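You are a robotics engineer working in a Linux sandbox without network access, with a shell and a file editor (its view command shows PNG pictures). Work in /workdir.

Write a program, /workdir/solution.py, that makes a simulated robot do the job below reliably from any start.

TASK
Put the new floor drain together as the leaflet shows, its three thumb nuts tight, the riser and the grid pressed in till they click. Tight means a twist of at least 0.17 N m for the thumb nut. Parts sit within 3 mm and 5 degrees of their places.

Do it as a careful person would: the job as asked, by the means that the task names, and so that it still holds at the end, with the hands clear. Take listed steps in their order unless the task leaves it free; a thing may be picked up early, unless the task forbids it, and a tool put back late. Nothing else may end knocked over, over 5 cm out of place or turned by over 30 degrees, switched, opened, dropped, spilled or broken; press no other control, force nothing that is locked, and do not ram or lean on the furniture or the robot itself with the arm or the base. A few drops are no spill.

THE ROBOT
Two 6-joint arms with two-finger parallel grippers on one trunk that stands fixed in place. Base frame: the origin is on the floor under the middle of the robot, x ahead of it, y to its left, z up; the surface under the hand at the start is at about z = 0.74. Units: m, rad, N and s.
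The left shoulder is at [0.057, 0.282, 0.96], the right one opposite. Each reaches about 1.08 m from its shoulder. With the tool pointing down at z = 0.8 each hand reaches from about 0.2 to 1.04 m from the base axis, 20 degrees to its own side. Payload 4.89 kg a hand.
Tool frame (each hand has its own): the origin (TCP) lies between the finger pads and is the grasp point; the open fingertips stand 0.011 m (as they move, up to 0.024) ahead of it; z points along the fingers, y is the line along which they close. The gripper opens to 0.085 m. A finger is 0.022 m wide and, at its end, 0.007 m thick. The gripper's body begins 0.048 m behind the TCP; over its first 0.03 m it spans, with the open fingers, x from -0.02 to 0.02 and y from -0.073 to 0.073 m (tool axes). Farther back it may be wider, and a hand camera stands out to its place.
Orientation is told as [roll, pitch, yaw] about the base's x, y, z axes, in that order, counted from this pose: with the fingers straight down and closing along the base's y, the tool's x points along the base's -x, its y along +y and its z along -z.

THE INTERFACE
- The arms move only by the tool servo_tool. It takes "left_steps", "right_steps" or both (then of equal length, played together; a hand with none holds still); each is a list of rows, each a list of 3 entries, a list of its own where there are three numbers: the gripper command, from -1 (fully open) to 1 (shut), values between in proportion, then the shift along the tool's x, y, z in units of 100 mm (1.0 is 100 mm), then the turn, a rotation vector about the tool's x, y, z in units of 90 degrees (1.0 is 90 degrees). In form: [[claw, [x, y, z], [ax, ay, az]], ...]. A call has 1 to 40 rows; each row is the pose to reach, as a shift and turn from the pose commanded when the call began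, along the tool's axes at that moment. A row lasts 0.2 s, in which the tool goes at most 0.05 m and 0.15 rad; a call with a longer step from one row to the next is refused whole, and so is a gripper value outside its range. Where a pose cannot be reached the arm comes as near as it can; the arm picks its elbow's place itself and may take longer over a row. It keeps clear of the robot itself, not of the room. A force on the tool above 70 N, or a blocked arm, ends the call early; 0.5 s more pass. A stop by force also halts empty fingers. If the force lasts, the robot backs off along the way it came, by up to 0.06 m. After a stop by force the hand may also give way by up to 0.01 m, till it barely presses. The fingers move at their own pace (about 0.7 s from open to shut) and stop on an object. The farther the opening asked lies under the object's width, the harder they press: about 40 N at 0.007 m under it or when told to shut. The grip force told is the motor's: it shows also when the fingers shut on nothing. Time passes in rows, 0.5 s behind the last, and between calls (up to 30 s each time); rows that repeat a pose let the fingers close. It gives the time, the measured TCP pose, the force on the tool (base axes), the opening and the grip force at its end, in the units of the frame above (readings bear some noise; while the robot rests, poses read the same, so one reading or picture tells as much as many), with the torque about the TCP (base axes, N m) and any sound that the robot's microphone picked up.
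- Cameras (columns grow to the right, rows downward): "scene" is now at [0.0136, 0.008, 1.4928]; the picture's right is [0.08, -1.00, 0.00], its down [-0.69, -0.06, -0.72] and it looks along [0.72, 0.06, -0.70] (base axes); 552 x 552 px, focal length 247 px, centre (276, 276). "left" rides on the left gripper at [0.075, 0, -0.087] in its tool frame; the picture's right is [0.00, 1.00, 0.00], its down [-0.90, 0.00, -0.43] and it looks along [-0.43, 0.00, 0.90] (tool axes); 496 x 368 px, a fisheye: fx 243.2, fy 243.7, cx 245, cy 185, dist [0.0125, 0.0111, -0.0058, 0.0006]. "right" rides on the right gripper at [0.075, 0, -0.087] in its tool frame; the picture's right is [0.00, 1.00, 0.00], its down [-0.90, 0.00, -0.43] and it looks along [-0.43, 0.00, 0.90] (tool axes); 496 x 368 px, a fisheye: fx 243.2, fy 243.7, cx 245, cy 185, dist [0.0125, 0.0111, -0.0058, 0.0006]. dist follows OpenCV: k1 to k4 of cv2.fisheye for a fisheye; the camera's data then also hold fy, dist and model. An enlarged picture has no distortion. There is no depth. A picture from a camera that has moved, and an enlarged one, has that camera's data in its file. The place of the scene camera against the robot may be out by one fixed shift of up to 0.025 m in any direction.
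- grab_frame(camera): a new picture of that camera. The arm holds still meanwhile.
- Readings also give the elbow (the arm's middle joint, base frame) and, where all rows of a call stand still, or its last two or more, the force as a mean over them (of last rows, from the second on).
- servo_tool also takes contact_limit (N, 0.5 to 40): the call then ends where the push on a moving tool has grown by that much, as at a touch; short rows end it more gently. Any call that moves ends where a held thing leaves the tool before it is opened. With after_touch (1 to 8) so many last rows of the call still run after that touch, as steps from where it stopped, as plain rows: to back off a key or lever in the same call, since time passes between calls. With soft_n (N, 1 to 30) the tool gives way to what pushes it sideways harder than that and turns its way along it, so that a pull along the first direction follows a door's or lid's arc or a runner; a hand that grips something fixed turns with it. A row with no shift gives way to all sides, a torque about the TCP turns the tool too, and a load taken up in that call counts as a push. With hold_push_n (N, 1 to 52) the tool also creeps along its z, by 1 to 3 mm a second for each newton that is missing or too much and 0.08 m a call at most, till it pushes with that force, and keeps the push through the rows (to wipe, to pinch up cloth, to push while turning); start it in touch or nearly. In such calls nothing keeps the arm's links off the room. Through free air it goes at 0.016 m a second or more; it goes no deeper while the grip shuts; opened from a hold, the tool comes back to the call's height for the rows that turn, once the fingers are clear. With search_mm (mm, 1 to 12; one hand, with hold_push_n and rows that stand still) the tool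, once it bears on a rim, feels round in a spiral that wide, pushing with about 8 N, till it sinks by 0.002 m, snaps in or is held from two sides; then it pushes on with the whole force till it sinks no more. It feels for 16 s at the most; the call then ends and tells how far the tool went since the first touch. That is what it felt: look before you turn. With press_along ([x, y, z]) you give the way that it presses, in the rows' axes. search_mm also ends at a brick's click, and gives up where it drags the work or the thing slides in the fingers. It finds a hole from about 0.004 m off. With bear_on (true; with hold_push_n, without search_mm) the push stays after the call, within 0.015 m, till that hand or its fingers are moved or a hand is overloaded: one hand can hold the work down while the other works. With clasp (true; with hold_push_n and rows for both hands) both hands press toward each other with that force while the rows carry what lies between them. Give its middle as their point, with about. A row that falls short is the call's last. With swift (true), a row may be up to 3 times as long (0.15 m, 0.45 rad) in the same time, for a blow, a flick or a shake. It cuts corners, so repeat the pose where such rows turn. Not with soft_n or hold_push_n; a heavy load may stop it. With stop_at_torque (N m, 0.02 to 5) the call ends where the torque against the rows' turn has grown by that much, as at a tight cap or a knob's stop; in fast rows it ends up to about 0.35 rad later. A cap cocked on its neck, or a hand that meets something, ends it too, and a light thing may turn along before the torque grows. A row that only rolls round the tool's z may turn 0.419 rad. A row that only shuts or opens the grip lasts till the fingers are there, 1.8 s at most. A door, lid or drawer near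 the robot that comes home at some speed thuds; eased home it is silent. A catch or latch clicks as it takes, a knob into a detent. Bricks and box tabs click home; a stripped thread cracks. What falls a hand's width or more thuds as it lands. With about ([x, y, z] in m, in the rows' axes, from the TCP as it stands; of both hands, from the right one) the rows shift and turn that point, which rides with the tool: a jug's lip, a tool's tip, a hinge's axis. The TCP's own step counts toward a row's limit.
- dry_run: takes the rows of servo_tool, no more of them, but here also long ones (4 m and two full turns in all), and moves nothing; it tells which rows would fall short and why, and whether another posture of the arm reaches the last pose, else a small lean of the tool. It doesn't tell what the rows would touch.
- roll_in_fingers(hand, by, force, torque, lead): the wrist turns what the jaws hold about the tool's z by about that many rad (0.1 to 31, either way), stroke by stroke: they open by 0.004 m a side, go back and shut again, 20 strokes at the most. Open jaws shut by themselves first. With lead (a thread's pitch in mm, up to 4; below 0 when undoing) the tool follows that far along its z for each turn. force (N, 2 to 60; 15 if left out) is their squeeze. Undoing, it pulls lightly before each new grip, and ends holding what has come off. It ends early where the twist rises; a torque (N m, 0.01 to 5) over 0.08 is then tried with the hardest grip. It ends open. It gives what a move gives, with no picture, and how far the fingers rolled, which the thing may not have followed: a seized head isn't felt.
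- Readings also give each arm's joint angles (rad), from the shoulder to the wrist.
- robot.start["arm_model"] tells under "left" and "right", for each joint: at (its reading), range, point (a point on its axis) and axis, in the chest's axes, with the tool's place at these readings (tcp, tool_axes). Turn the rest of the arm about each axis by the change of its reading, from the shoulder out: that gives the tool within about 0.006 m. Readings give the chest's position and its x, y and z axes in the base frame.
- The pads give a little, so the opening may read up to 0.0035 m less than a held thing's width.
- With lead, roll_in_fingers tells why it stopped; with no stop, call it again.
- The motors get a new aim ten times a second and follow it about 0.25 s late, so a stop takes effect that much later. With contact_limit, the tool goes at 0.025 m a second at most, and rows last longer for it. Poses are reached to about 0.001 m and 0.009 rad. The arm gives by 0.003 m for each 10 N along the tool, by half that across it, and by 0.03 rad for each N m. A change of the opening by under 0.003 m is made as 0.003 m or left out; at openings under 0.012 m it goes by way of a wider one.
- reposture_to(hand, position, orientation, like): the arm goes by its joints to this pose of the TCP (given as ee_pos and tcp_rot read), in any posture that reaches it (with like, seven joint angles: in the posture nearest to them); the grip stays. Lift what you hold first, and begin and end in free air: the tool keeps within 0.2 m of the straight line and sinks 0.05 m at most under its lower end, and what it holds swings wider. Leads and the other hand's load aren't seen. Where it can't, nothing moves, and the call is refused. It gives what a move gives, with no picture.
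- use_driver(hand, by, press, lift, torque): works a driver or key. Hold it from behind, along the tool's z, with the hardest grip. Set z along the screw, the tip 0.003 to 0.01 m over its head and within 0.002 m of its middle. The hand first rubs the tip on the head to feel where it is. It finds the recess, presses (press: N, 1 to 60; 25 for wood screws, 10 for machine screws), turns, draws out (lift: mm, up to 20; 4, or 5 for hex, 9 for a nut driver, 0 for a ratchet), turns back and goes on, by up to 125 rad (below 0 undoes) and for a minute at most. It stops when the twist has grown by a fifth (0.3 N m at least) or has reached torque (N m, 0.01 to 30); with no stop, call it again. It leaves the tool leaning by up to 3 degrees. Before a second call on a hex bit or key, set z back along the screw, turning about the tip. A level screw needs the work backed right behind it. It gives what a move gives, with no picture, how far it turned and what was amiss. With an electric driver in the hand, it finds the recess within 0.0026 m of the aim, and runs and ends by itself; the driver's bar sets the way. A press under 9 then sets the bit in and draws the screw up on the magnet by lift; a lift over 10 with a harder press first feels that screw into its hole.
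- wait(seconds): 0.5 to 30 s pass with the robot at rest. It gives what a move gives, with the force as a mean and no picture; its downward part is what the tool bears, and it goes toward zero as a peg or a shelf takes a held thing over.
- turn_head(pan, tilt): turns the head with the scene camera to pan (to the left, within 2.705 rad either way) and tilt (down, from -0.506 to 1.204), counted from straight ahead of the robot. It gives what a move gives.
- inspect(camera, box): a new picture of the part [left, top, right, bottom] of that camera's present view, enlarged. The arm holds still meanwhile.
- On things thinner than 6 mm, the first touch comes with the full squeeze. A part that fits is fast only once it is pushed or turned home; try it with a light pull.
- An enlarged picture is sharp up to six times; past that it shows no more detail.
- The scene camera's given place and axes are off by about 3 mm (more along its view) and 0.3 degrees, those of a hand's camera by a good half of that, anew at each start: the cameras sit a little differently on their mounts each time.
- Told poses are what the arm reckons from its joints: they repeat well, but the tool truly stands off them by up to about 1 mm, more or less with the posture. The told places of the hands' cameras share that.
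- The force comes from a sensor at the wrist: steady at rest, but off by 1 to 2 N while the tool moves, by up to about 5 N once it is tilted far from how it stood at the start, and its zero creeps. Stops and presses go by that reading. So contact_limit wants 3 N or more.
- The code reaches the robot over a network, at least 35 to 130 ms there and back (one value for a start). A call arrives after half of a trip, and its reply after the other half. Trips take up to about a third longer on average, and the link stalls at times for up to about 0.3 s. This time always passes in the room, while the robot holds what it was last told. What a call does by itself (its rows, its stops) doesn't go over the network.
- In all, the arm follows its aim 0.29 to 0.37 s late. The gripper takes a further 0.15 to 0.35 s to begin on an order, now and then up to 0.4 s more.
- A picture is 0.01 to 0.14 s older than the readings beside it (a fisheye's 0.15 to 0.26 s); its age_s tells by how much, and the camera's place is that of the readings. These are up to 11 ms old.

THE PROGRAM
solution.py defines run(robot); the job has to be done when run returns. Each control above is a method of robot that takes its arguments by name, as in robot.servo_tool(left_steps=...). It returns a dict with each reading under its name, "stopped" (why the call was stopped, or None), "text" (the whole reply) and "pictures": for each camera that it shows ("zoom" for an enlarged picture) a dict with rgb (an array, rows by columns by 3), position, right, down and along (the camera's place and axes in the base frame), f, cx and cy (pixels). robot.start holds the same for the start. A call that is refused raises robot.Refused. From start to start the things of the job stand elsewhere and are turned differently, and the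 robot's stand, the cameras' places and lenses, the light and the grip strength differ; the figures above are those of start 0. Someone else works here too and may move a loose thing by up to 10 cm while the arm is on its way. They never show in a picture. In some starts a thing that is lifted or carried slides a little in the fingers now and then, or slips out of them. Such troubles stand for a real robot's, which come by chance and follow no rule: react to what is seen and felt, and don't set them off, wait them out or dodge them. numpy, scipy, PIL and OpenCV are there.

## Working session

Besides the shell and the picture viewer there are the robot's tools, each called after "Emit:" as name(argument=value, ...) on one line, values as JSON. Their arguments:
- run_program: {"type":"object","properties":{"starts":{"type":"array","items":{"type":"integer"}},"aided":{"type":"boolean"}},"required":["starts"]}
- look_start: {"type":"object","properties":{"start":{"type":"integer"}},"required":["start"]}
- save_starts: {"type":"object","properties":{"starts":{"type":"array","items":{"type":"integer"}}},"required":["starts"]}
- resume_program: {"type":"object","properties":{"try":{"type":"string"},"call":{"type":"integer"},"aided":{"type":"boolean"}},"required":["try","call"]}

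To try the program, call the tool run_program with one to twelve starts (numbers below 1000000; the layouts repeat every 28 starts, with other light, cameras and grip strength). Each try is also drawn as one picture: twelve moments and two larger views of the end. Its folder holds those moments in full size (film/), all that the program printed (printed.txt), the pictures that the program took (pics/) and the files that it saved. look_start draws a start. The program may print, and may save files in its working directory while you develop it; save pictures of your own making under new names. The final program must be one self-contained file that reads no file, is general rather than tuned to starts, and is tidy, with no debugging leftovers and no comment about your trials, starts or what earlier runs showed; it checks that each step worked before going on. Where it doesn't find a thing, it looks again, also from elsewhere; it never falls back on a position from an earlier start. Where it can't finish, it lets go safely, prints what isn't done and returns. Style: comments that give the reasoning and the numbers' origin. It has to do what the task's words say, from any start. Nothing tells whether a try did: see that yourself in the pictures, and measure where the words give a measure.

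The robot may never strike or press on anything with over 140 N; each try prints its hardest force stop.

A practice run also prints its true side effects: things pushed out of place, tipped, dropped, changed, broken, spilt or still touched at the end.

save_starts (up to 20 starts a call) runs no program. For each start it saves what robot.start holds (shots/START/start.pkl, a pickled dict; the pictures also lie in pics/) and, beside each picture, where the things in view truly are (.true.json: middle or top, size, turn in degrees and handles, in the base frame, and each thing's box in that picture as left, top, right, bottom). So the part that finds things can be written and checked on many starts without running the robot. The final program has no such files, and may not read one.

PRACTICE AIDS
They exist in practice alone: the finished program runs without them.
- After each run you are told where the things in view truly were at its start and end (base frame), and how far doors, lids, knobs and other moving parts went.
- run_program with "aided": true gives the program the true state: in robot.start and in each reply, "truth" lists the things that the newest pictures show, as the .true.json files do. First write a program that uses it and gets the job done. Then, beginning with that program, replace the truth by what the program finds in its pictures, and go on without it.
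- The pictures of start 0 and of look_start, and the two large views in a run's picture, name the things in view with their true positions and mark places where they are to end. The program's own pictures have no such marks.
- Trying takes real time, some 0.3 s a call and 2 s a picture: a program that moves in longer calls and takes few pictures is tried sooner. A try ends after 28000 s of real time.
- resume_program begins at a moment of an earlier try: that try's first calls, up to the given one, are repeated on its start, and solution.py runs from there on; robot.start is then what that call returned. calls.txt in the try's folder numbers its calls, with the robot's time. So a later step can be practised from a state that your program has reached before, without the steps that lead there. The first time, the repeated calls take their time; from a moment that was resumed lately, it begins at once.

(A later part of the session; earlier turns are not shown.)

```bash
cd /workdir; sed -n 1,400p src/p5_job.py
```

```text
# ---------------------------------------------------------------- The job

class Job:
    def __init__(self, robot):
        self.link = Link(robot)
        self.arms = [Arm(self.link, 'left', 1), Arm(self.link, 'right', -1)]
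        self.leader = self.arms[0]  # the arm that went over the table last
        self.pot = None
        self.leaflet = None
        self.loose = []
        self.rests = []
        self.room = None            # the outline round all that lay on the table: surely table
        self.surveys = 0
        self.drags = 0
        self.calibrated = False
        self.wary = False           # whether something may lie otherwise than is known
        self.fitted = []
        self.lifts = [None] * 3     # for each stud, how far its nut stands above the seat
        self.tight = []
        self.clicked = []
        self.first_sight = None     # where the held nut was seen, in the tool's frame, as it was gripped

    # ---- What stands where

    def seat(self, part, stud=0):
        return self.pot * Pose(part.seat * UP + (STUD_CIRCLE * heading(STUDS[stud]) if part is NUT else 0))

    def studs(self):
        """The studs, and the nuts that are on them, with their poses."""
        seats = [self.seat(NUT, stud) for stud in range(3)]
        return ([(STUD, seat + -NUT.seat * UP) for seat in seats]
                + [(NUT, seat + lift * UP) for seat, lift in zip(seats, self.lifts) if lift is not None])

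    def drain(self):
        """The parts of the drain so far, with their poses."""
        return [*((part, self.seat(part)) for part in (POT, *self.fitted) if part is not NUT),
                (OUTLET, self.pot * OUTLET_PLACE), *self.studs()]

    def lying(self, but=None):
        """The loose parts that no hand holds, with their poses."""
        return [(thing.part, thing.pose) for thing in self.loose if thing not in (but, *(arm.load for arm in self.arms))]

    def rods(self):
        """The leaflet as level rods, 3 cm apart, just behind its front."""
        if self.leaflet is None:
            return []
        return [(ROD, self.leaflet * Pose(point + [0.005, 0, 0], turn(np.array([np.pi / 2, 0, 0]))))
                for point in leaflet_face(0, np.arange(0.02, 0.3, 0.03))]

    def posts(self):
        """All that stands on the table, the leaflet aside."""
        return posts_of([*(self.drain() if self.pot else []), *self.lying(), *self.rests])

    def skyline(self):
        """A height that clears the posts, and after a mishap even a clamp ring that stands on its edge."""
        return np.max(self.posts()[:, 2], initial=TABLE + (0.15 if self.wary else 0.095))

    @property
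    def landmark(self):
        """The part that shows best where the drain stands."""
        return RING if RING in self.fitted else POT

    # ---- Moving about

    def other(self, arm):
        return self.arms[arm is self.arms[0]]

    def nearest_arm(self, place):
        return min(self.arms, key=lambda arm: apart(arm.base, place))

    def above(self, arm, tool, extra=0.0):
        """The pose, raised till hand and load are 1 cm over the skyline."""
        return arm.within_reach(tool + max(self.skyline() + 0.01 + extra - arm.undersides(tool)[:, 2].min(), 0) * UP)

    def travel(self, arm, goal, opening=None, settle=0):
        """Up, then over to the goal or to above it."""
        raised = self.above(arm, arm.tool)
        if raised.p[2] > arm.tool.p[2] + 0.004:
            arm.move(raised)
        if opening is not None:
            arm.aim_fingers(opening)
        arm.move(self.above(arm, goal), settle=settle)

    def carry(self, arm, goal, settle=0):
        """Takes the load to the goal or to above it, low and round things, so that it can't fall far."""
        # The table counts as a wide post, for a load that swings lower on the way than at its ends.
        posts, steps = np.vstack([self.posts(), [0, 0, TABLE + 0.005, 9]]), np.arange(33)
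        tools = arm.between(*(tool + (TABLE + 0.02 - arm.undersides(tool)[:, 2].min()) * UP
                              for tool in (arm.tool, goal)), steps / 32)
        discs = np.array([arm.undersides(tool) for tool in tools])
        way = goal.p - arm.tool.p
        sideways = heading(np.arctan2(way[1], way[0]) + np.pi / 2)

        def plan(corner, detour):
            """The way that bends aside at one step: its cost, its poses and the rise that each stretch needs."""
            shifts = np.interp(steps, (0, corner, 32), (0, detour, 0))[:, None] * sideways
            path = discs + np.pad(shifts, ((0, 0), (0, 1)))[:, None]
            rises = headroom(path, posts)
            rises[-1] = max(rises[-1], goal.p[2] - tools[-1].p[2])
            lengths = apart(path[1:, -1], path[:-1, -1])
            # It isn't worth coming down for less than 5 cm of the way.
            rises = grey_closing(np.maximum(rises[1:], rises[:-1]), 1 + 2 * int(min(0.025 / (lengths.mean() + 1e-6), 31)))
            # A nut that fell into the pot could not be got out again.
            risk = 1 + 25 * rises + 30 * (apart(path[1:, -1], self.pot.p) < 0.055) * (arm.load.part is NUT)
            bend = tools[corner] + shifts[corner]
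            astray = detour and (not self.in_room(path[corner, -1]) or arm.stretch(bend) > STRETCH)
            return np.inf if astray else lengths @ risk + 0.1 * abs(detour), shifts, rises, corner * bool(detour)

        _, shifts, rises, corner = min((plan(corner, 0.03 * detour) for corner in (8, 16, 24) for detour in range(-7, 8)),
                                       key=lambda route: route[0])
        for _, stretch in groupby(steps[:-1], lambda step: (rises[step] > 0.008, step < corner)):
            stretch = list(stretch)
            for step in (stretch[0], stretch[-1] + 1):
                tool = arm.within_reach(tools[step] + shifts[step] + rises[stretch].max() * UP)
                if step == 32 or np.linalg.norm(tool.p - arm.tool.p) > 0.003:
                    arm.move(tool, settle=settle * (step == 32))

    def in_room(self, place):
        return cv2.pointPolygonTest(self.room, (float(place[0]), float(place[1])), False) > 0

    def park(self, arm):
        if np.linalg.norm(arm.tool.p - arm.home.p) > 0.02:
            self.travel(arm, arm.home, OPEN)

    def engage(self, arm):
        """Gives this arm the table."""
        self.park(self.other(arm))
        self.leader = arm
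        return arm

    def hover(self, arm, place, twist=0.0):
        """Takes the empty hand to where its camera looks down on the place from about 25 cm."""
        tool = arm.upright(np.array([*place[:2], TABLE + 0.17]), twist)
        tool, rods = self.above(arm, tool + 0.02 * tool.x, 0.04), tubes_of(self.rods())
        while clearance(arm.balls(tool, OPEN), rods) < 0.015:
            tool += -0.01 * self.leaflet.x
        self.travel(arm, tool, OPEN, settle=1)

    # ---- Looking

    def spot(self, views, part, middle, reach):
        """The places where the part stands upright in whole views, the best fit first."""
        fits = [fit([view], part, place, ON_TABLE, 0.01) for view in views for place in view.find(part, middle, reach)]
        found = []
        for pose, quality in sorted(fits, key=lambda result: -result[1]):
            behind, aside, _ = self.leaflet.inward(pose.p) if self.leaflet else (0, 0, 0)
            printed = behind > 0 and abs(aside) < 0.3  # the leaflet has pictures of all the parts
            if quality > GOOD_FIT and not printed and all(apart(pose.p, other.p) > 0.02 for other in found):
                found.append(pose)
        return found

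    def survey(self):
        """Finds the drain, and the parts whose places aren't known, from high above; each time from elsewhere."""
        aside = (0.2, 0.14, 0.3)[self.surveys % 3]
        self.surveys += 1
        views = []
        for arm in self.arms:
            self.travel(arm, Pose([0.76, aside * arm.side, 1.18], hand_axes(0)), OPEN, settle=1)
        for arm in self.arms:  # the second picture looks farther ahead, to the leaflet
            views.append(arm.look())
            arm.move(Pose([0.78, aside * arm.side, 1.18], hand_axes(0, np.array([0, -0.22, 0]))), settle=1)
            views.append(arm.look())
        self.leaflet = self.leaflet or find_leaflet(views)
        middle = np.array([0.8, 0, TABLE])
        for pose in self.spot(views, self.landmark, middle + self.landmark.seat * UP, 0.6)[:1]:
            if self.pot is None or apart(pose.p, self.pot.p) > 0.006:
                self.pot = Pose([*pose.p[:2], TABLE], self.pot.R if self.pot else np.eye(3))
        if self.pot is None:
            raise Mishap('the pot is not to be seen')
        block = Part('drain', ((0, 0.05, 0, 0.05), (0, 0.078, 0.05, 0.092 if NUT in self.fitted else 0.06)))
        for view in views:
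            view.screens = [(block, self.pot)]
        for part in dict.fromkeys(ORDER):
            if self.missing(part):
                known = [pose for other, pose in self.lying() if other is part]
                poses = self.spot(views, part, middle + REST.height * UP * (part in (SEAL, RING)), 0.6)
                poses = [pose for pose in poses if all(apart(pose.p, other.p) > 0.02 for other in known)]
                self.loose += [Thing(part, pose, self.room is None) for pose in poses[:self.missing(part)]]
        if self.room is None:
            self.rests = [(REST, Pose([*pose.p[:2], TABLE])) for part, pose in self.lying() if part in (SEAL, RING)]
            self.room = cv2.convexHull(np.float32([thing.pose.p[:2] for thing in self.loose] + [self.pot.p[:2]]))
        for part in ORDER[len(self.fitted):][:1]:  # the part that is due may have fallen, and lie any way up
            if self.missing(part):
                for view in views:
                    view.screens = [*self.drain(), *self.lying(), *self.rods()]
                self.loose += [Thing(part, pose, False) for pose in search(views, part, middle, 0.5)[:1]]

    def missing(self, part):
        return ORDER.count(part) - self.fitted.count(part) - sum(thing.part is part for thing in self.loose)

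    def locate(self, thing):
        """Measures a thing that may lie any way up, from three sides; once more if it lay off to one side."""
        part = thing.part
        for _ in range(2):
            middle, views = part.middle(thing.pose), []
            arm = self.engage(self.nearest_arm(middle))
            for twist in (1.7, -1.7, 0):
                self.hover(arm, middle, twist * arm.side)
                views.append(arm.look(part, Pose(middle - part.height / 2 * UP), [*self.drain(), *self.lying(thing)], 0.05))
            thing.pose, quality = discern(views, part, thing.pose)
            if quality < 0.25 or apart(part.middle(thing.pose), middle) < 0.03:
                break
        if quality < GOOD_FIT:
            self.loose.remove(thing)
            raise Mishap(f'the {part.name} is not where it was last seen')
        thing.sure = True

    def sight(self, arm, part, pose, spread, screens):
        """Measures a part that is expected at the pose, or was shifted from there.

        Returns its pose and the enlarged view, or twice None.
        """
        for _ in range(2):
            view = arm.look(part, pose, screens)
            found, quality = fit([view], part, pose, spread, 0.006)
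            if quality > GOOD_FIT and apart(found.p, pose.p) < 0.014:
                return found, view
            others = [other for kind, other in screens if kind is part]
            places = [place for place in self.spot([arm.look(screens=screens)], part, pose.p, 0.14)
                      if all(apart(place.p, other.p) > 0.02 for other in others)]
            if not places:
                break
            pose = Pose(min(places[:1 + 2 * (part is NUT)], key=lambda place: apart(place.p, pose.p)).p, pose.R)
        return None, None

    def sight_drain(self, arm):
        """Measures the drain's place and turn from where the hand is; returns the view."""
        mark = self.landmark
        screens = [(part, pose) for part, pose in self.drain() if part in (RISER, NUT)] + self.lying()
        pose, view = self.sight(arm, mark, self.seat(mark), LEVEL, screens)
        if pose is None:
            raise Mishap('the pot is not where it was')
        view.screens = [screen for screen in view.screens if screen[0] is not NUT or screen not in screens]
        bare = [(stud, 0.074, 0.003, 0.016 if mark is POT else 0.005) for stud, lift in zip(STUDS, self.lifts) if lift is None]
        nuts = [(stud, NUT.seat + lift + NUT.height, NUT.radius, 0) for stud, lift in zip(STUDS, self.lifts) if lift is not None]
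        pot = pose + -mark.seat * UP
        turned, strength = view.align_pins(pot, bare + nuts)
        if bare and nuts:  # the nuts show from afar, but a bare stud tells the turn more finely
            turned = view.align_pins(turned, bare, 0.06)[0]
        moved = apart(pot.p, self.pot.p)
        self.pot = Pose(pot.p, turn((turned if strength > 0.6 else pot).yaw * UP))
        if strength <= 0.6 and arm.load and moved > 0.003:
            raise Mishap('the pot has moved and its studs are hidden')
        return view

    def over_drain(self, arm, twist=0.0):
        """Takes the empty hand over the drain and measures it; returns the view."""
        self.hover(arm, self.pot.p, twist)
        return self.sight_drain(arm)

    def find_outlet(self, views):
        """The studs give the pot's turn but for a third of the circle; the outlet settles which."""
        self.pot = max((self.pot.spun(angle) for angle in around(3)),
                       key=lambda pot: sum(view.outlet_strength(pot) for view in views))

    def calibrate(self):
        """Finds how far each camera sits off its told place: that error turns with the hand, the pot doesn't."""
        views = []
        for arm in self.arms:
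            self.engage(arm)
            turns, places = [], []
            for twist in (1.8, 0, -1.8):
                views.append(self.over_drain(arm, twist * arm.side))
                turns.append(arm.tool.R)
                places.append(fit(views[-1:], POT, self.pot, ANY_HEIGHT, 0.002)[0].p - TABLE * UP)
            system = np.vstack([np.hstack([-R, np.eye(3)[:, :2]]) for R in turns])
            solution = np.linalg.lstsq(system, np.concatenate(places), rcond=None)[0]
            if np.abs(system @ solution - np.concatenate(places)).max() > 0.0015:
                raise Mishap('the pot moved while it was measured')
            arm.offset = arm.offset + solution[:3]
            self.pot = Pose([*solution[3:], TABLE], self.pot.R)
        self.find_outlet(views)
        self.calibrated = True

    # ---- Picking up and putting down

    def plan_grip(self, thing, takers, obstacles):
        """The arm, the grip, the tool's pose and the fingers' opening for taking the thing.

        Best is a hold with which one of the takers can fit it at once; next, one in which it can be
        stood upright on the table to be taken again. What has failed before is shunned.
        """
        part, tubes = thing.part, tubes_of(obstacles)
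        own, rests = tubes_of([(part, thing.pose)]), [tubes_of([rest]) for rest in self.rests]
        # The shallow grip that fits seal or ring would pinch off one that lies aslant and can give way.
        grips = part.grips[1:] if part in (SEAL, RING) and thing.pose.tilt > 0.25 else part.grips

        def cost(option):
            arm, grip, tool, opening, lean = option
            total = burden(arm, tool, opening, tubes, 2.6 * (part is NUT))  # a nut needs the wrist wound back
            if total == np.inf:
                return total
            balls = arm.balls(tool, opening)
            swept = np.vstack([balls - [*(back * tool.z), 0] for back in (0, 0.015, 0.03)])
            if clearance(swept, own) < 0.0005 or clearance(swept, tubes) < 0 or arm.stretch(tool + -0.03 * tool.z) > STRETCH:
                return np.inf
            direct = arm in takers and grip is part.grips[0] and lean <= part.lean
            stands = np.min(thing.pose.inward(balls[16:-3, :3])[:, 2] - balls[16:-3, 3]) > 0.002 and lean < MOST_SLANT
            likeness = sum(np.exp(-np.sum((tool.p - miss.p) ** 2) / 0.03 ** 2 - np.sum((tool.R - miss.R) ** 2))
                           for miss in thing.misses)
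            return (total + 2 * apart(arm.base, tool.p) + 4 * min(lean, 1.6) ** 2 + 8 * max(lean - 1.6, 0)
                    + 5 * (not direct) + 4 * (not stands) + 8 * likeness
                    + 6 * sum(clearance(balls, rest) < 0.003 for rest in rests))

        for play in (0.016, 0.008):  # how much wider than the thing the fingers open; less in a tight place
            best = best_of([(arm, grip, tool, grip.width + play, lean) for grip in grips
                            for tool, lean in ways_to_hold(part, thing.pose, grip) for arm in self.arms], cost)
            if best:
                return best[:4]
        thing.sure = False
        raise Mishap(f'there is no way to take hold of the {part.name}')

    def pick(self, thing, takers):
        """Takes the thing and returns the arm that holds it."""
        part = thing.part
        for _ in range(4):
            others = [*self.drain(), *self.lying(thing)]
            arm, grip, tool, opening = self.plan_grip(thing, takers, others + self.rods())
            thing.misses.append(tool)
            self.travel(self.engage(arm), tool + -0.03 * tool.z, OPEN, settle=1)
            expected = thing.pose
            if expected.tilt < 0.02:  # what lies otherwise has just been measured, and better than one view can
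                pose, view = self.sight(arm, part, expected, ANY_HEIGHT if part in (SEAL, RING) else LEVEL, others)
                if pose is None:
                    thing.sure = False
                    raise Mishap(f'the {part.name} is not where it was')
                thing.pose = view.align_holes(pose) if part is RING else view.align_bars(pose) if part is GRID else pose
            if apart(expected.p, thing.pose.p) < 0.012:
                self.grasp(arm, thing, grip, tool + (thing.pose.p - expected.p), opening)
                thing.misses.clear()
                return arm
            thing.misses.pop()
        raise Mishap(f'the {part.name} does not stay put')

    def grasp(self, arm, thing, grip, tool, opening):
        """Goes in along the fingers and shuts them on the thing."""
        thing.sure = False
        arm.aim_fingers(opening)
        arm.move(arm.within_reach(tool + -0.03 * tool.z), settle=1)
        arm.move(tool, touch=5)
        if np.linalg.norm(arm.tool.p - tool.p) > 0.002:
            raise Mishap(f'the fingers met something on their way to the {thing.part.name}')
        arm.set_fingers(0)
        if not max(grip.width - 0.004, 0.0006) < arm.opening < grip.width + 0.005:
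            raise Mishap(f'the fingers missed the {thing.part.name}')
        # The fingers centre the thing along y; along x and z it stays where it was.
        hold = tool.inverse() * thing.pose + arm.tool.inward(tool.p) * [1, 0, 1]
        if grip.cant:  # they also square its faces up, turning it about the pinch
            pinch = Pose((fingertip(grip.width) - grip.sink) * UP)
            hold = pinch * Pose((0, 0, 0), turn(np.cross(hold.z, [0, np.sign(hold.z[1]), 0]))) * pinch.inverse() * hold
        arm.load, arm.grip, arm.hold = thing, grip, hold
        thing.pose, thing.sure = arm.tool * hold, True
        if thing.part is NUT:
            self.first_sight = self.sight_load(arm, ON_TABLE)[0]

    def sight_load(self, arm, spread):
        """The load's pose in the tool's frame as the camera sees it, and the quality of that fit."""
        part, pose = arm.load.part, arm.load.pose
        view = arm.look(part, pose)
        pose, quality = fit([view], part, pose, spread, 0.005)
        return arm.tool.inverse() * (view.align_holes(pose) if part is RING else pose), quality

    def check_hold(self, arm):
        """Measures how the load sits in the fingers; returns whether it can be fitted like that."""
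        part = arm.load.part
        if part is NUT:
            # The fingers hide much of a nut, which biases its fit; the change since the grip is free of that.
            hold, quality = self.sight_load(arm, ON_TABLE)
            print('slide', (hold.p - self.first_sight.p) * 1e3, round(quality, 2))
            return np.linalg.norm(hold.p - self.first_sight.p) < 0.0012
        hold, quality = self.sight_load(arm, IN_HAND)
        if quality > 0.4:
            arm.hold, arm.load.pose = hold, arm.tool * hold
        return quality > 0.4

    def set_down(self, arm, takers):
        """Puts the load on a free spot that one of the takers reaches, as upright as the hand can hold it."""
        thing, posts = arm.load, self.posts()
        part, tubes = thing.part, tubes_of([*self.drain(), *self.lying(), *self.rods(), *self.rests])
        spots = []
        for x, y in product(np.arange(0.5, 1.0, 0.02), np.arange(-0.5, 0.5, 0.02)):
            place = np.array([x, y, TABLE])
            gap = np.min(apart(posts, place) - posts[:, 3]) - part.radius
            # An upright hand reaches 0.918 m from its base; 0.87 leaves room for a grip on the far side.
            if gap > 0.015 and self.in_room(place) and min(apart(taker.base, place) for taker in takers) < 0.87:
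                spots.append((apart(place, thing.pose.p) - 6 * min(gap, 0.06), place))
        spots = [place for _, place in sorted(spots, key=lambda spot: spot[0])[:120:3]]
        lean = arm.hold.inverse().lean
        for share, place in product(np.linspace(0, 1, 16), spots):
            pose = Pose((0, 0, 0), turn(-share * lean))
            pose += -np.array([*part.middle(pose)[:2], bounds(part, pose)[4]])
            tool = best_of([Pose(place, turn(angle * UP)) * pose * arm.hold.inverse() for angle in around(24)],
                           lambda tool: burden(arm, tool, arm.grip.width + 0.01, tubes))
            if tool:
                self.carry(arm, tool)
                arm.move(tool + -0.004 * UP, touch=4)
                arm.release()
                thing.sure = share == 0 and arm.hold.slant < 0.3
```

```bash
cd /workdir; sed -n 401,800p src/p5_job.py
```

```text
                if share == 0:
                    thing.pose = Pose(place)
                arm.move(arm.within_reach(arm.tool + -0.03 * arm.tool.z))
                return
        raise Mishap(f'there is no free spot for the {part.name}')

    def draw_drain_near(self):
        """Slides the drain, no farther than needed, to where both hands reach its middle and one each stud."""
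        studs = np.array([self.seat(NUT, stud).p for stud in range(3)])

        def shortfall(shift):
            return (sum(max(apart(arm.base, self.pot.p + shift) - 0.895, 0) for arm in self.arms)
                    + sum(max(min(apart(arm.base, stud) for arm in self.arms) - 0.895, 0) for stud in studs + shift))

        def cost(shift):
            path = body + np.linspace(0.1, 1, 10)[:, None, None] * [*shift, 0]
            gap = np.min(apart(path[..., None, :], posts) - path[..., 3:] - posts[:, 3], initial=1.0)
            return np.inf if gap < 0.006 else np.linalg.norm(shift) + 8 * shortfall(shift) + 2 * max(0.025 - gap, 0)

        if shortfall(0) < 0.008 or self.drags == 4:
            return
        posts, body = posts_of(self.lying() + self.rests), posts_of([(POT, self.pot), (OUTLET, self.pot * OUTLET_PLACE)])
        shift = best_of([np.array([x, y, 0]) for x, y in product(np.arange(-0.15, 0.151, 0.005), repeat=2)], cost)
        if shift is None or shortfall(shift) > shortfall(0) - 0.005:
            return
        self.drags += 1
        self.over_drain(self.engage(self.nearest_arm(self.pot.p)))
        handle = Thing(*((RISER, self.seat(RISER)) if RISER in self.fitted else (POT, self.pot)))
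        passed = [(part, pose + -share * shift) for part, pose in self.lying() + self.rods() for share in (0, 0.5, 1)]
        arm, grip, tool, opening = self.plan_grip(handle, self.arms, passed + self.studs())
        self.travel(self.engage(arm), tool + -0.03 * tool.z)
        self.grasp(arm, handle, grip, tool, opening)
        arm.move(tool + shift + 0.001 * UP, pace=0.008)
        self.pot += shift
        arm.release()
        self.over_drain(arm)

    # ---- Fitting the parts

    def can_fit(self, arm, part, stud=0):
        """Whether the hand, upright, reaches the part's seat."""
        return any(arm.stretch(tool + 0.03 * UP) < STRETCH
                   for tool, _ in ways_to_hold(part, self.seat(part, stud), part.grips[0], [0]))

    def plan_fit(self, arm, stud):
        """The tool's pose that puts the load on its seat; None if it can't be fitted as it is held."""
        part = arm.load.part
        if arm.grip is not part.grips[0] or arm.hold.slant > part.lean + 0.06:
            return None
        tools = [self.seat(part, stud).spun(angle) * arm.hold.inverse() for angle in around(part.turns)]
        if part is NUT:
            return best_of(tools, lambda tool: abs(arm.twist(tool) - 2.6))
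        tubes = tubes_of([*self.studs(), *self.lying(), *self.rods()])
        return best_of(tools, lambda tool: burden(arm, tool, arm.grip.width + 0.009, tubes))

    def vantage(self, arm, tool):
        """A pose of the hand near the given one from which the drain's rim and studs show past the load."""
        rim = self.pot.outward(0.082 * heading(around(36)) + 0.06 * UP)
        tops = self.pot.outward(STUD_CIRCLE * heading(STUDS) + STUD.height * UP)
        studs = np.vstack([tops + 0.006 * way for way in (*heading(around(4)), -2 * UP)])
        rods, screens = tubes_of(self.rods()), [(part, pose) for part, pose in self.drain() if part is RISER]

        def cost(option):
            load = (option * arm.hold).p
            if clearance(arm.balls(option, OPEN), rods) < 0.005 or (arm.load.part is NUT and apart(load, self.pot.p) < 0.06):
                return np.inf
            camera = arm.camera(option, screens)
            return (np.linalg.norm(option.p - tool.p) + 0.2 * apart(load, arm.load.pose.p)
                    - 0.5 * min(camera.shows(rim).mean(), 0.9) - 0.3 * camera.shows(studs).mean())

        shifts = np.arange(-0.15, 0.16, 0.03)
        return best_of([arm.within_reach(tool + shift) for shift in product(shifts, shifts, (0, 0.05))], cost) or tool

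    def line_up(self, arm, stud):
        """Measures load and drain from one place near the seat, so that the camera's errors cancel.

        Returns the tool's pose for fitting, or None if the load has to be taken anew.
        """
        tool = self.plan_fit(arm, stud)
        if tool:
            self.carry(arm, self.vantage(arm, self.above(arm, tool)), settle=1)
            if self.check_hold(arm):
                self.sight_drain(arm)
                return self.plan_fit(arm, stud)
        return None

    def lower(self, arm, tool):
        """Lowers the load by touch; returns whether it came to rest on its seat."""
        part = arm.load.part
        self.travel(arm, tool)
        arm.move(tool + (part.entry + 0.006) * UP, settle=3)
        idle = arm.read('wrist_force')[2]
        arm.move(tool + -0.004 * UP, touch=4)
        print('gap', round((arm.tool.p[2] - tool.p[2]) * 1e3, 1))
        return arm.tool.p[2] - tool.p[2] < part.slack and (part is not NUT or self.catch_thread(arm, idle))

    def bring(self, thing, stud=0):
        """Takes the thing to its seat; returns the arm, which still holds it."""
        part, arm = thing.part, None
        for _ in range(6):
            takers = [arm for arm in self.arms if self.can_fit(arm, part, stud)]
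            if not takers:
                raise Mishap(f'the seat of the {part.name} is out of reach')
            if not thing.sure:
                self.locate(thing)
            arm = arm or self.pick(thing, takers)
            tool = arm in takers and self.line_up(arm, stud)
            if tool and self.lower(arm, tool):
                return arm
            if not tool or part is NUT:  # other parts are lined up once more as they are held
                self.set_down(arm, takers)
                arm = None
        raise Mishap(f'the {part.name} does not go onto its seat')

    def is_seated(self, thing):
        """Whether a part that was just measured sits on its seat."""
        part = thing.part
        if apart(thing.pose.p, self.pot.p) > 0.025 or abs(thing.pose.p[2] - TABLE - part.seat) > 0.003 or thing.pose.tilt > 0.07:
            return False
        if part is RING:  # it hides the pot, but can lie level at that height only with the studs through it
            return True
        self.over_drain(self.engage(self.leader))
        return apart(thing.pose.p, self.pot.p) < 0.003

    def fit_part(self, part):
        """Puts cup, seal, ring, riser or sieve in place, unless it is seen to be there."""
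        thing = self.find_loose(part)[0]
        for _ in range(4):
            if self.is_seated(thing):
                self.loose.remove(thing)
                self.fitted.append(part)
                return
            self.bring(thing).release()
            thing.pose, thing.sure = self.seat(part), False
            self.locate(thing)
        raise Mishap(f'the {part.name} does not stay on its seat')

    def press(self, arm, part):
        """Pushes down till the part clicks, which takes up to 30 N."""
        for force in (22, 32, 42):
            if self.link.clicks <= len(self.clicked):
                arm.push_down(force)
        if self.link.clicks <= len(self.clicked):
            raise Mishap(f'the {part.name} does not click in')
        self.clicked.append(part)
        self.link.clicks = len(self.clicked)

    def press_riser(self):
        """The open fingers stand just on the riser's rim, one on each side, so the push is straight."""
        arm = self.engage(self.nearest_arm(self.pot.p))
        self.over_drain(arm)
        tool = arm.upright(self.seat(RISER).p + (RISER.height + fingertip(OPEN)) * UP)
        arm.move(tool + 0.012 * UP)
        arm.move(tool + -0.002 * UP, touch=5)
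        self.press(arm, RISER)
        print('riser pressed', round((arm.tool.p[2] - tool.p[2]) * 1e3, 1))

    def fit_grid(self):
        arm = self.engage(self.nearest_arm(self.pot.p))
        self.find_outlet([self.over_drain(arm, twist * arm.side) for twist in (-1.8, 0, 1.8)])
        thing = self.find_loose(GRID)[0]
        arm = self.bring(thing)
        self.press(arm, GRID)
        self.loose.remove(thing)
        self.fitted.append(GRID)
        arm.release()

    def find_loose(self, part):
        things = [thing for thing in self.loose if thing.part is part]
        if not things:
            raise Mishap(f'no loose {part.name} is to be seen')
        return things

    # ---- The thumb nuts

    def catch_thread(self, arm, idle):
        """Turns the nut by one stroke; returns whether a light pull then shows that it holds."""
        arm.roll(arm.twist(arm.tool) + TWIST, 0.018, stop_at_torque=0.06)
        level = arm.tool
        arm.move(level + 0.004 * UP, settle=3)
        print('pull', round(idle - arm.read('wrist_force')[2], 1))
        caught = idle - arm.read('wrist_force')[2] > 1.2  # tipping the pot takes over 2 N
        if caught:
            arm.move(level)
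        return caught

    def stroke(self, arm, opening, torque):
        """Winds the open hand back and turns the nut on; returns whether the torque ended that."""
        arm.roll(arm.twist(arm.tool) - TWIST, 0.034)
        return bool(arm.roll(2 * TWIST, opening, stop_at_torque=torque)['stopped'])

    def start_nut(self):
        """Sets a nut on a free stud and gives it two strokes, which leave it 4 mm above its seat."""
        def effort(thing, stud):
            seat = self.seat(NUT, stud).p
            beyond = min(max(apart(arm.base, thing.pose.p), 0.89) + max(apart(arm.base, seat), 0.89) for arm in self.arms)
            return apart(thing.pose.p, seat) + 10 * beyond

        free = [stud for stud in range(3) if self.lifts[stud] is None]
        thing, stud = min(product(self.find_loose(NUT), free), key=lambda pair: effort(*pair))
        arm = self.bring(thing, stud)
        arm.load = None
        self.loose.remove(thing)
        self.fitted.append(NUT)
        self.lifts[stud] = 0.004
        self.stroke(arm, 0.019, 0.06)
        arm.set_fingers(0.034)

    def plan_steady(self, helper, worker, tool):
        """A pose in which the helper's fingertips bear on the ring, clear of the worker's turning hand."""
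        swept = np.vstack([worker.balls(pose, 0.034) for pose in (tool.spun(angle) for angle in around(16))]
                          + [worker.balls(pose, OPEN)
                             for pose in worker.between(worker.home, tool + 0.04 * UP, np.linspace(0, 1, 12))])
        tubes = tubes_of([*self.studs(), *self.lying(), *self.rods()])

        def cost(option):
            balls = helper.balls(option, 0.02)
            gap = np.min(np.linalg.norm(balls[:, None, :3] - swept[:, :3], axis=2) - balls[:, 3:] - swept[:, 3])
            return burden(helper, option, 0.02, tubes) + 0.05 / min(gap, 0.05) if gap > 0.005 else np.inf

        options = []
        for angle, swing, lean in product(around(24), np.linspace(-0.9, 0.9, 7), (0.6, 0.75)):
            # Pressed near its inner edge, over the pot's wall, the drain doesn't tip.
            contact = self.pot.outward(0.056 * heading(angle) + (RING.seat + RING.height) * UP)
            outward = self.pot.yaw + angle + swing
            axes = hand_axes(outward + np.pi, lean * heading(outward + np.pi / 2))
            options.append(Pose(contact - axes @ [0.011, 0, 0.024], axes))
        return best_of(options, cost)

    def tighten(self, stud):
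        """One hand holds the light pot down, which would else spin, while the other tightens the nut."""
        def on_nut(arm, nut):
            return arm.upright(nut.p + (0.006 + fingertip(NUT.grips[0].width)) * UP)

        def nut():
            return self.seat(NUT, stud) + self.lifts[stud] * UP

        planned = self.pot
        for worker in sorted(self.arms, key=lambda arm: arm.side * (self.pot.p[1] - nut().p[1])):
            helper = self.other(worker)
            steady = self.can_fit(worker, NUT, stud) and self.plan_steady(helper, worker, on_nut(worker, nut()))
            if steady:
                break
        else:
            raise Mishap('the pot cannot be steadied')
        expected = nut()
        self.over_drain(self.engage(helper))
        if apart(nut().p, expected.p) > 0.008:
            return  # the pot stands otherwise than the plan had it, so the step is planned anew
        steady = self.pot * planned.inverse() * steady
        self.travel(helper, steady, 0.02)
        helper.move(steady + 0.008 * UP)
        helper.move(steady + -0.004 * UP, touch=4)
        if abs(helper.tool.p[2] - steady.p[2]) > 0.005:
            raise Mishap('the fingers did not come to bear on the ring')
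        helper.push_down(12, bear_on=True)
        self.leader = worker
        self.travel(worker, on_nut(worker, nut()) + 0.04 * UP, 0.05, settle=1)
        pose, quality = fit([worker.look(NUT, nut())], NUT, nut(), LEVEL, 0.005)
        if quality < GOOD_FIT:
            raise Mishap('the nut is not to be seen on its stud')
        worker.aim_fingers(0.036)
        worker.move(on_nut(worker, pose), touch=5)
        self.lifts[stud] = 0.002
        torque = self.turn_tight(worker)
        worker.set_fingers(0.036)
        if torque < 0.22:
            raise Mishap('a nut does not come tight')
        self.lifts[stud] = 0.0
        self.tight.append(stud)
        worker.move(on_nut(worker, pose) + 0.04 * UP)
        for arm in (worker, helper):
            self.park(arm)

    def turn_tight(self, arm):
        """Runs the nut down and tightens it; returns the torque at the end.

        The aim is 0.28 N m: well over the 0.17 asked for, and under the 0.36 at which the fingers slip.
        """
        for _ in range(8):
            arm.roll(arm.twist(arm.tool) - TWIST, 0.034)
            zero = arm.read('wrist_torque')[2]
            if arm.roll(2 * TWIST, 0, stop_at_torque=0.13)['stopped']:
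                break
        if arm.twist(arm.tool) < -0.5:
            arm.roll(-3, 0.034)
        angle = 0.4
        for _ in range(8):  # the torque grows by about 0.12 N m a radian as the seal is squeezed
            arm.roll(min(angle, arm.twist(arm.tool) + TWIST), 0)
            torque = arm.read('wrist_torque')[2] - zero
            if torque > 0.25:
                break
            angle = np.clip((0.28 - torque) / 0.12, 0.15, 0.6)
        print('torque', round(torque, 2))
        return torque

    # ---- The whole

    def to_do(self):
        """The steps that remain, in their order: what each is called, and how it is done."""
        steps = [(f'fit the {part.name}', lambda part=part: self.fit_part(part))
                 for part in (CUP, SEAL, RING) if part not in self.fitted]
        steps += [('start a thumb nut', self.start_nut)] * self.lifts.count(None)
        steps += [('tighten a thumb nut', lambda stud=stud: self.tighten(stud)) for stud in range(3) if stud not in self.tight]
        steps += [('fit the riser', lambda: self.fit_part(RISER))] * (RISER not in self.fitted)
        steps += [('press the riser in', self.press_riser)] * (RISER not in self.clicked)
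        steps += [('fit the sieve', lambda: self.fit_part(SIEVE))] * (SIEVE not in self.fitted)
        return steps + [('press the grid in', self.fit_grid)] * (GRID not in self.fitted)

    def work(self):
        """Does what remains of the job."""
        self.survey()
        if not self.calibrated:
            self.calibrate()
        for _ in range(30):
            if self.to_do():
                for thing in list(self.loose):
                    if not thing.sure:
                        self.locate(thing)
                self.wary = False
                self.draw_drain_near()
                self.to_do()[0][1]()
        for arm in self.arms:
            self.park(arm)

    def free_hands(self):
        """Puts down what is held and parks both arms, the one that came last first."""
        for arm in (self.leader, self.other(self.leader)):
            if arm.load in self.loose:
                self.set_down(arm, self.arms)
            elif arm.read('finger_force') > 5:
                arm.load = None
                arm.set_fingers(min(arm.opening + 0.009, OPEN))
            self.park(arm)

    def run(self):
        setbacks = []  # how many steps remained at each mishap
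        while setbacks.count(len(self.to_do())) < 7:
            try:
                if setbacks:
                    self.free_hands()
                self.work()
                break
            except Mishap as mishap:
                print(f'Looking afresh: {mishap}.')
                setbacks.append(len(self.to_do()))
                self.wary = True
        if self.to_do():
            self.give_up()
        else:
            print('The drain is put together.')

    def give_up(self):
        try:
            self.free_hands()
        except Mishap:
            for arm in self.arms:
                if arm.load:  # onto whatever is beneath it, gently
                    arm.move(arm.tool + -0.2 * UP, touch=4)
                    arm.release()
        print('Not done: ' + ', '.join(name for name, _ in self.to_do()) + '.')


def run(robot):
    Job(robot).run()
```

```bash
cd /workdir; cat dev/debug.py; cat build.sh; cat sm lg; cat dev/ed.py; cat dev/loc.py; ls runs | tail -20; nproc; df -h /workdir | tail -1
```

```text
# ---------------- development only ----------------
import pickle as _pk, sys as _sys, traceback as _tb, json as _js, time as _tm
np.set_printoptions(precision=1, suppress=True, linewidth=220)
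_log = open('log.txt', 'w'); _L = [None]; _n = [0]
_print = print
def _say(*a):
    _print(*a, file=_log, flush=True)
def print(*a):
    t = _L[0].readings['time_s'] if _L[0] else 0
    _say('##', t, *a)
    if str(a[0]).startswith(('Not','The')): _print(t, *a)
_call = Link.__call__
def _who(depth=2):
    who = _sys._getframe(depth); names = []
    while who and len(names) < 3:
        if who.f_code.co_name not in ('play', 'run', '_w', '<lambda>', '<module>', 'move', 'look', '<listcomp>'): names.append(who.f_code.co_name)
        who = who.f_back
    return '<'.join(names)
def _logged(self, control, **kw):
    _L[0] = self; _n[0] += 1
    r = _call(self, control, **kw)
    if control == 'servo_tool':
        h = 'left' if 'left_steps' in kw else 'right'
        o = {k: v for k, v in kw.items() if 'steps' not in k and k != 'press_along'}
        _say(f"{_n[0]} t={r['time_s']} {h[0]} {_who()} p={r[h+'_ee_pos']} r={np.round(r[h+'_tcp_rot'],2).tolist()} F={r[h+'_wrist_force']} Mz={r[h+'_wrist_torque'][2]} w={r[h+'_width']} g={r[h+'_finger_force']}", o or '', 'STOP ' + r['stopped'][:150] if r['stopped'] else '', 'HEARD ' + str(r['heard']) if r.get('heard') else '')
    else:
        _say(f"{_n[0]} {control} {kw.get('camera')} {_who()}")
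    return r
Link.__call__ = _logged
def _truth(part, pose, far=40):
    best = ''
    for t in (_L[0].readings.get('truth') or []):
        if part.name.split()[-1] == t['name'].split()[-1]:
            c = np.array(t['centre'])
            if part.name == 'pot': c = c - 0.011 * heading(np.radians(t['yaw'] + 90))
            e = (part.middle(pose) - c) * 1e3 + (8 * UP if part.name == 'pot' else 0)
            if np.linalg.norm(e) < far: far = np.linalg.norm(e); best = f"err {e} tilt {t['tilt']} yaw {t['yaw']}"
    return best
def _draw(view, part, pose, text):
    im = np.clip(255 * (view.lens['rgb'] / 255.) ** 0.7, 0, 255).astype(np.uint8)
    P = outline(part, pose, view.eye)[0]
    if len(P):
        for u, v, s in zip(*view.pixels(P), view.shows(P)):
            if abs(u) < 2000 and abs(v) < 2000: cv2.circle(im, (int(u), int(v)), 1, (255, 0, 0) if s else (0, 0, 255), -1)
    cv2.putText(im, text, (4, 20), 0, 0.7, (255, 255, 0), 2)
    return im[..., ::-1]
_fit = fit
def fit(views, part, pose, spread, search=0.008):
    out, q = _fit(views, part, pose, spread, search)
    if len(views) == 1 and views[0].lens.get('model') != 'fisheye':
        _say(f"   fit {part.name} q={q:.2f} p={np.round(out.p,4).tolist()} moved(tool)={(out.p-pose.p)@views[0].tool.R*1e3} tilt={np.degrees(out.tilt):.1f} {_truth(part, out)}")
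        cv2.imwrite(f'fit_{_n[0]:03d}.jpg', _draw(views[0], part, out, f"{_n[0]} {part.name} {q:.2f}"))
    return out, q
def _pack(views):
    return [dict(lens={**v.lens, 'rgb': cv2.imencode('.png', v.lens['rgb'])[1]}, eye=v.eye, tool=(v.tool.p, v.tool.R), opening=v.opening, white=v.white,
                 screens=[(a.name, b.p, b.R) for a, b in v.screens]) for v in views]
_vinit = View.__init__
def _keepwhite(self, picture, white, *a): _vinit(self, picture, white, *a); self.white = white
View.__init__ = _keepwhite
_discern = discern
def discern(views, part, pose, *a):
    t0 = _tm.process_time(); out, q = _discern(views, part, pose, *a)
    print(f"discern {_n[0]} {part.name} q={q:.2f} mid={np.round(part.middle(out),4).tolist()} tilt={np.degrees(out.tilt):.1f} {_truth(part, out, 900)} cpu={_tm.process_time()-t0:.1f}")
    _pk.dump(dict(views=_pack(views), part=part.name, pose=(pose.p, pose.R), truth=_L[0].readings.get('truth')), open(f'loc_{_n[0]:03d}.pkl', 'wb'))
    cv2.imwrite(f'loc_{_n[0]:03d}.jpg', np.hstack([cv2.resize(_draw(v, part, out, f"{_n[0]} {part.name} {q:.2f}"), (400, 400)) for v in views]))
    return out, q
_search = search
def search(views, part, middle, reach):
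    out = _search(views, part, middle, reach)
    if reach > 0.3:
        print(f"search {_n[0]} {part.name}", out and (np.round(part.middle(out[0]), 3).tolist(), _truth(part, out[0], 900)))
        _pk.dump(dict(views=_pack(views), part=part.name, truth=_L[0].readings.get('truth')), open(f'srch_{_n[0]:03d}.pkl', 'wb'))
    return out
_pins = View.align_pins
def _logpins(self, pose, *a):
    out, k = _pins(self, pose, *a); _say(f"   pins yaw={np.degrees(out.yaw):.1f} turned={np.degrees(wrap(out.yaw-pose.yaw)):.1f} k={k:.2f}"); return out, k
View.align_pins = _logpins
def _trace(name):
    f = getattr(Job, name)
    def _w(self, *a, **k):
        if name in ('fit_part', 'start_nut', 'tighten', 'free_hands', 'press_riser', 'fit_grid'): _save(self)
        if name == 'survey' and _skip: return _skip.pop()
        if name != 'plan_grip': print('>>', _n[0], name, *[getattr(x, 'name', getattr(getattr(x, 'part', None), 'name', x)) for x in a if not isinstance(x, (list, Pose))])
        r = f(self, *a, **k)
        if name == 'survey': _say('pot', self.pot and np.round(self.pot.p, 3).tolist(), [(t.part.name, np.round(t.pose.p, 3).tolist()) for t in self.loose], self.leaflet and np.round(self.leaflet.p, 2).tolist())
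        if name == 'calibrate': print('offsets', [a.offset * 1e3 for a in self.arms], np.degrees(self.pot.yaw))
        if name == 'plan_grip': _say('   plan', r[0].name, a[0].part.grips.index(r[1]), f"slant {r[2].slant:.2f} lean {(r[2].inverse() * a[0].pose).slant:.2f} twist {r[0].twist(r[2]):.2f}")
        return r
    setattr(Job, name, _w)
for _name in 'survey calibrate fit_part start_nut tighten set_down pick free_hands press_riser fit_grid plan_grip'.split(): _trace(_name)
_skip = []
_PARTS = {p.name: p for p in (POT, REST, *ORDER)}
def _enc(o):
    if isinstance(o, Pose): return {'P': [o.p.tolist(), o.R.tolist()]}
    if isinstance(o, Part): return {'part': o.name}
    if isinstance(o, Thing): return {'T': [o.part, o.pose, o.sure, o.misses]}
    if isinstance(o, np.ndarray): return {'A': o.tolist(), 'd': str(o.dtype)}
    if isinstance(o, np.generic): return o.item()
def _dec(d):
    if 'P' in d: return Pose(d['P'][0], np.array(d['P'][1]))
    if 'part' in d: return _PARTS[d['part']]
    if 'T' in d: return Thing(*d['T'])
    if 'A' in d: return np.array(d['A'], d['d'])
    return d
def _save(job):
    if any(a.load for a in job.arms): return
    st = {k: v for k, v in vars(job).items() if k not in ('link', 'arms', 'leader')}
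    st['arms'] = [{k: getattr(a, k) for k in ('claw', 'offset', 'white')} for a in job.arms]
    st['time'] = job.link.readings['time_s']; st['n'] = _n[0]; st['leader'] = job.arms.index(job.leader); st['clicks'] = job.link.clicks
    _js.dump(st, open(f'state_{_n[0]:03d}.json', 'w'), default=_enc)
_init = Job.__init__
def _resumed(self, robot):
    _t0 = robot.start['time_s']
    if _STATE:
        robot.start['pictures'] = {h: robot.grab_frame(camera=h)['pictures'][h] for h in ('left', 'right')}
        robot.start.update({k: v for k, v in robot.wait(seconds=0.5).items() if k != 'pictures'})
    _init(self, robot)
    _rng[0] = np.random.default_rng(_CFG.get('seed'))
    if _STATE:
        st = min(_js.loads(_STATE, object_hook=_dec), key=lambda s: abs(s.get('time', 0) - _t0)); st.pop('time', 0)
        for a, d in zip(self.arms, st.pop('arms')): vars(a).update(d)
        _n[0] = st.pop('n') + 3; self.link.clicks = st.pop('clicks')
        st['leader'] = self.arms[st.get('leader', 0)]; vars(self).update(st)
        if self.wary: self.free_hands()
        else: _skip.append(None)
Job.__init__ = _resumed
# rehearsed drops: the fingers open once per part, low over the table or near the drain
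_rng = [None]; _dropped = []
_carry = Job.carry
def _dropcarry(self, arm, goal, settle=0):
    part = arm.load.part; rng = _rng[0]
    if settle and part.name in _CFG.get('drop', '') and _dropped.count(part) < (3 if part is NUT else _CFG.get('times', 1)) and (_CFG.get('again') or _dropped[-1:] != [arm.load]):
        _dropped.extend([part, arm.load])
        if rng.random() < _CFG.get('low', 0.3):
            arm.move(arm.tool + 0.02 * UP); where = 'low'
        else:
            _carry(self, arm, goal, settle)
            seat = self.plan_fit(arm, self._stud); share = rng.uniform(-0.6, 1)
            top = self.above(arm, seat); way = top.p - arm.tool.p; way[2] = 0
            if np.linalg.norm(way) < 0.02: way = 0.04 * unit((top * arm.hold).p * [1, 1, 0] - self.pot.p * [1, 1, 0] + 1e-6) * -1
            arm.move(arm.within_reach(top + (share - 1) * way)); where = f'near {apart(arm.load.pose.p, self.pot.p):.3f}'
        print('REHEARSED DROP', part.name, where)
        arm.set_fingers(arm.grip.width + 0.005); arm.move(self.above(arm, arm.tool + 0.03 * UP)); arm.load and None
        arm.set_fingers(0)
    return _carry(self, arm, goal, settle)
Job.carry = _dropcarry
_lineup = Job.line_up
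def _lu(self, arm, stud): self._stud = stud; return _lineup(self, arm, stud)
Job.line_up = _lu
_todo = Job.to_do
def _until(self):
    steps = _todo(self)
    if _CFG.get('until') and not any(_CFG['until'] in name for name, _ in steps): return []
    return steps
Job.to_do = _until
_run = run
def run(robot):
    try: _run(robot)
    except Exception:
        _say(_tb.format_exc()); _print(_tb.format_exc()[-200:])
#!/bin/bash
# build.sh [dev [state.json ...]]   env CFG = python dict
cd /workdir; cat src/p[1-9]*.py > solution.py
if [ "$1" = dev ]; then shift
  if [ -n "$1" ]; then python - "$@" >> solution.py <<'P'
import sys
print("_STATE = '''[" + ','.join(open(f).read() for f in sys.argv[1:]) + "]'''")
P
  else echo "_STATE = None" >> solution.py; fi
  echo "_CFG = dict(${CFG})" >> solution.py
  cat dev/debug.py >> solution.py
fi
python -c "import ast;ast.parse(open('solution.py').read())" && wc -l solution.py
#!/bin/bash
# sm run : the ## lines, short
grep -h "^##\|plan \|Traceback\|Error" /workdir/runs/$1*/log.txt | grep -v "${X:->>\|offsets\|slipped out}" | sed -e 's/^## //; s/  */ /g; s/\[ /[/g; s/thumb //; s/trap //; s/clamp //; s/Looking afresh/LA/; s/ yaw [-0-9.]*//; s/ cpu=.*//; s/REHEARSED //; s/discern /d/; s/mid=//; s/, /,/g; s/plan \([lr]\)[a-z]* \([0-9]\) slant \(...\). lean \(...\). twist.*/plan \1\2 \3\/\4/; s/^\([0-9]*\)\.[0-9] /\1 /; s/\(0\.[0-9][0-9][0-9]\)[0-9]/\1/g; s/Not done.*/Not done/' | cut -c1-${W:-110} | awk '{ if ($0 ~ /^ plan/ || $2 ~ /gap|slide|pull|torque/) printf " %s", $0; else printf "\n%s", $0 } END {print ""}'
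#!/bin/bash
# lg run from to
sed -n "$2,$3p" /workdir/runs/$1*/log.txt | grep -v "inspect\|File \|~~~\|grab_fr" | sed -e 's/stopped in row \([0-9]*\) ([a-z ]*): //; s/the force on the tool changed[^H]*/touch /; s/-0\.0\([],]\)/0\1/g; s/\([[ ]\)0\.0\([],]\)/\10\2/g; s/, /,/g; s/contact_limit/cl/; s/ t=[0-9.]*//; s/<work.*run_code//; s/  */ /g' | cut -c1-${W:-200}
P1,P2,P3,P4,P5=['/workdir/src/'+f for f in ('p1_head.py','p2_vision.py','p3_arm.py','p4_table.py','p5_job.py')]
DBG='/workdir/dev/debug.py'
def sub(f,a,b,n=1):
    s=open(f).read(); assert s.count(a)>=1,(f,a); open(f,'w').write(s.replace(a,b) if n==0 else s.replace(a,b,n))
def cut(f,a,b,new):
    s=open(f).read(); i=s.index(a); j=s.index(b,i); open(f,'w').write(s[:i]+new+s[j:])
# offline check of discern on saved views:  python dev/loc.py [-v] glob...
import sys, glob, pickle, time, os
os.environ['OMP_NUM_THREADS']='1'; os.environ['OPENBLAS_NUM_THREADS']='1'
exec(''.join(open(f).read() for f in sorted(glob.glob('/workdir/src/p[1-9]*.py'))))
cv2.setNumThreads(1)
np.set_printoptions(precision=1, suppress=True, linewidth=200)
PARTS={p.name:p for p in (POT,STUD,OUTLET,REST,ROD,*ORDER)}
def load(f):
    d=pickle.load(open(f,'rb')); views=[]
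    for v in d['views']:
        lens={**v['lens'],'rgb':cv2.imdecode(v['lens']['rgb'],1)}
        tool=Pose(*v['tool']); off=(v['eye']-lens['position'])@tool.R
        views.append(View(lens,v['white'],off,tool,v['opening'],[(PARTS[n],Pose(p,R)) for n,p,R in v['screens']]))
    return d,views,PARTS[d['part']]
def truth(d,part,pose):
    ts=[t for t in d['truth'] if t['name'].split()[-1]==part.name.split()[-1]]
    return min(ts,key=lambda t:np.linalg.norm(t['centre']-part.middle(pose))) if ts else None
def draw(view, part, pose, text):
    im = np.clip(255 * (view.lens['rgb'] / 255.) ** 0.7, 0, 255).astype(np.uint8)
    P = outline(part, pose, view.eye)[0]
    if len(P):
        for u, v, s in zip(*view.pixels(P), view.shows(P)):
            if abs(u) < 2000 and abs(v) < 2000: cv2.circle(im, (int(u), int(v)), 1, (255, 0, 0) if s else (0, 0, 255), -1)
    cv2.putText(im, text, (4, 20), 0, 0.7, (255, 255, 0), 2)
    return im[..., ::-1]
def one(f):
    d,views,part=load(f); t0=time.process_time()
    pose,q=discern(views,part,Pose(*d['pose']))
    t=truth(d,part,pose); name=f.replace('/workdir/','').replace('runs/','').replace('start','').replace('/loc_',':')[:-4]
    cv2.imwrite('/tmp/loc/'+name.replace(':','_')+'.jpg',np.hstack([cv2.resize(draw(v,part,pose,f'{name} {q:.2f}'),(400,400)) for v in views]))
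    if t is None: return False, f'{name} {part.name} q={q:.2f} no truth'
    e=(part.middle(pose)-t['centre'])*1e3; dt=np.degrees(pose.tilt)-t['tilt']
    if part in (SEAL,RING): dt=np.degrees(pose.tilt)-min(t['tilt'],180-t['tilt'])
    ok=np.linalg.norm(e)<2.8 and abs(dt)<6 and q>GOOD_FIT
    return ok, f"{name} {part.name.split()[-1]} q={q:.2f} e={e} tilt {np.degrees(pose.tilt):.0f}/{t['tilt']} z={t['centre'][2]} {time.process_time()-t0:.0f}s"
if __name__=='__main__':
    from multiprocessing import Pool
    os.makedirs('/tmp/loc',exist_ok=True)
    a=[x for x in sys.argv[1:] if x!='-v']; only=os.environ.get('P')
    fs=sorted(f for g in a for f in glob.glob(f'/workdir/runs/{g}/loc_*.pkl'))
    if only: fs=[f for f in fs if pickle.load(open(f,'rb'))['part'].split()[-1] in only]
    res=Pool(os.cpu_count()).map(one,fs,1)
    for ok,s in res:
        if not ok or '-v' in sys.argv: print('ok ' if ok else 'BAD',s)
    print(sum(ok for ok,_ in res),'of',len(res))
022_start0
022_start1
023_start0
023_start3
023_start4
023_start5
023_start6
023_start9
024_start10
024_start11
024_start2
024_start5
024_start7
024_start8
025_start10
025_start12
025_start13
025_start2
025_start7
025_start8
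2
/dev/vda        252G  2.7G   79G   4% /
```

```bash
cd /workdir; ls runs/02[2-5]*/loc_*.pkl | wc -l; time python dev/loc.py '022*' '023*' '024*' '025*'
```

```text
188
BAD 023_6:454 nut q=0.55 e=[-0.9 -1.2  0.3] tilt 90/57 z=0.751 5s
BAD 024_2:063 cup q=0.42 e=[-21.4  30.6  45.3] tilt 146/180 z=0.762 5s
BAD 024_5:055 cup q=0.90 e=[-0.1  1.   3.4] tilt 15/16 z=0.772 3s
BAD 025_10:586 riser q=0.20 e=[-23.3   9.2  -7.3] tilt 0/173 z=0.788 8s
BAD 025_10:769 grid q=0.49 e=[ 1.2  0.8 -0.6] tilt 12/11 z=0.849 4s
BAD 025_10:803 grid q=0.49 e=[ 1.1  0.6 -2.3] tilt 12/11 z=0.849 4s
BAD 025_10:820 grid q=0.51 e=[ 0.9  1.1 -2.6] tilt 13/11 z=0.849 4s
BAD 025_10:854 grid q=0.43 e=[1.6 1.1 5.1] tilt 6/11 z=0.849 4s
BAD 025_7:473 nut q=0.78 e=[ 0.6 -0.2 -0.4] tilt 7/0 z=0.817 4s
BAD 025_7:499 nut q=0.60 e=[ 1.2  1.  -4. ] tilt 0/52 z=0.82 5s
BAD 025_7:681 riser q=0.20 e=[-119.7   40.7  127.6] tilt 34/113 z=0.801 8s
BAD 025_7:873 grid q=1.00 e=[-4.9  2.5 -9.2] tilt 150/31 z=0.771 4s
BAD 025_8:508 riser q=0.64 e=[-6.  13.9 -5.3] tilt 22/28 z=0.817 8s
BAD 025_8:515 riser q=0.56 e=[ 2.8 11.5 -3.3] tilt 0/28 z=0.817 8s
BAD 025_8:532 riser q=0.42 e=[ 6.7 22.6 43.5] tilt 152/28 z=0.817 8s
BAD 025_8:549 riser q=0.47 e=[ 3.  11.3 -2.4] tilt 0/28 z=0.817 8s
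BAD 025_8:566 riser q=0.47 e=[ 2.8 11.2 -3.6] tilt 0/28 z=0.817 8s
BAD 025_8:583 riser q=0.42 e=[ 6.6 22.6 43.7] tilt 153/28 z=0.817 8s
BAD 025_8:600 riser q=0.46 e=[ 3.  11.4 -4. ] tilt 0/28 z=0.817 8s
169 of 188
real	6m43.900s
user	12m57.676s
sys	0m14.686s
```

```bash
cd /workdir; python - <<'E'
import cv2, numpy as np
fs=['025_8_508','025_8_549','025_10_586','025_7_681']
ims=[cv2.imread(f'/tmp/loc/{f}.jpg') for f in fs]
cv2.imwrite('/tmp/m.jpg',np.vstack(ims))
E
```

```text
(no output)
```

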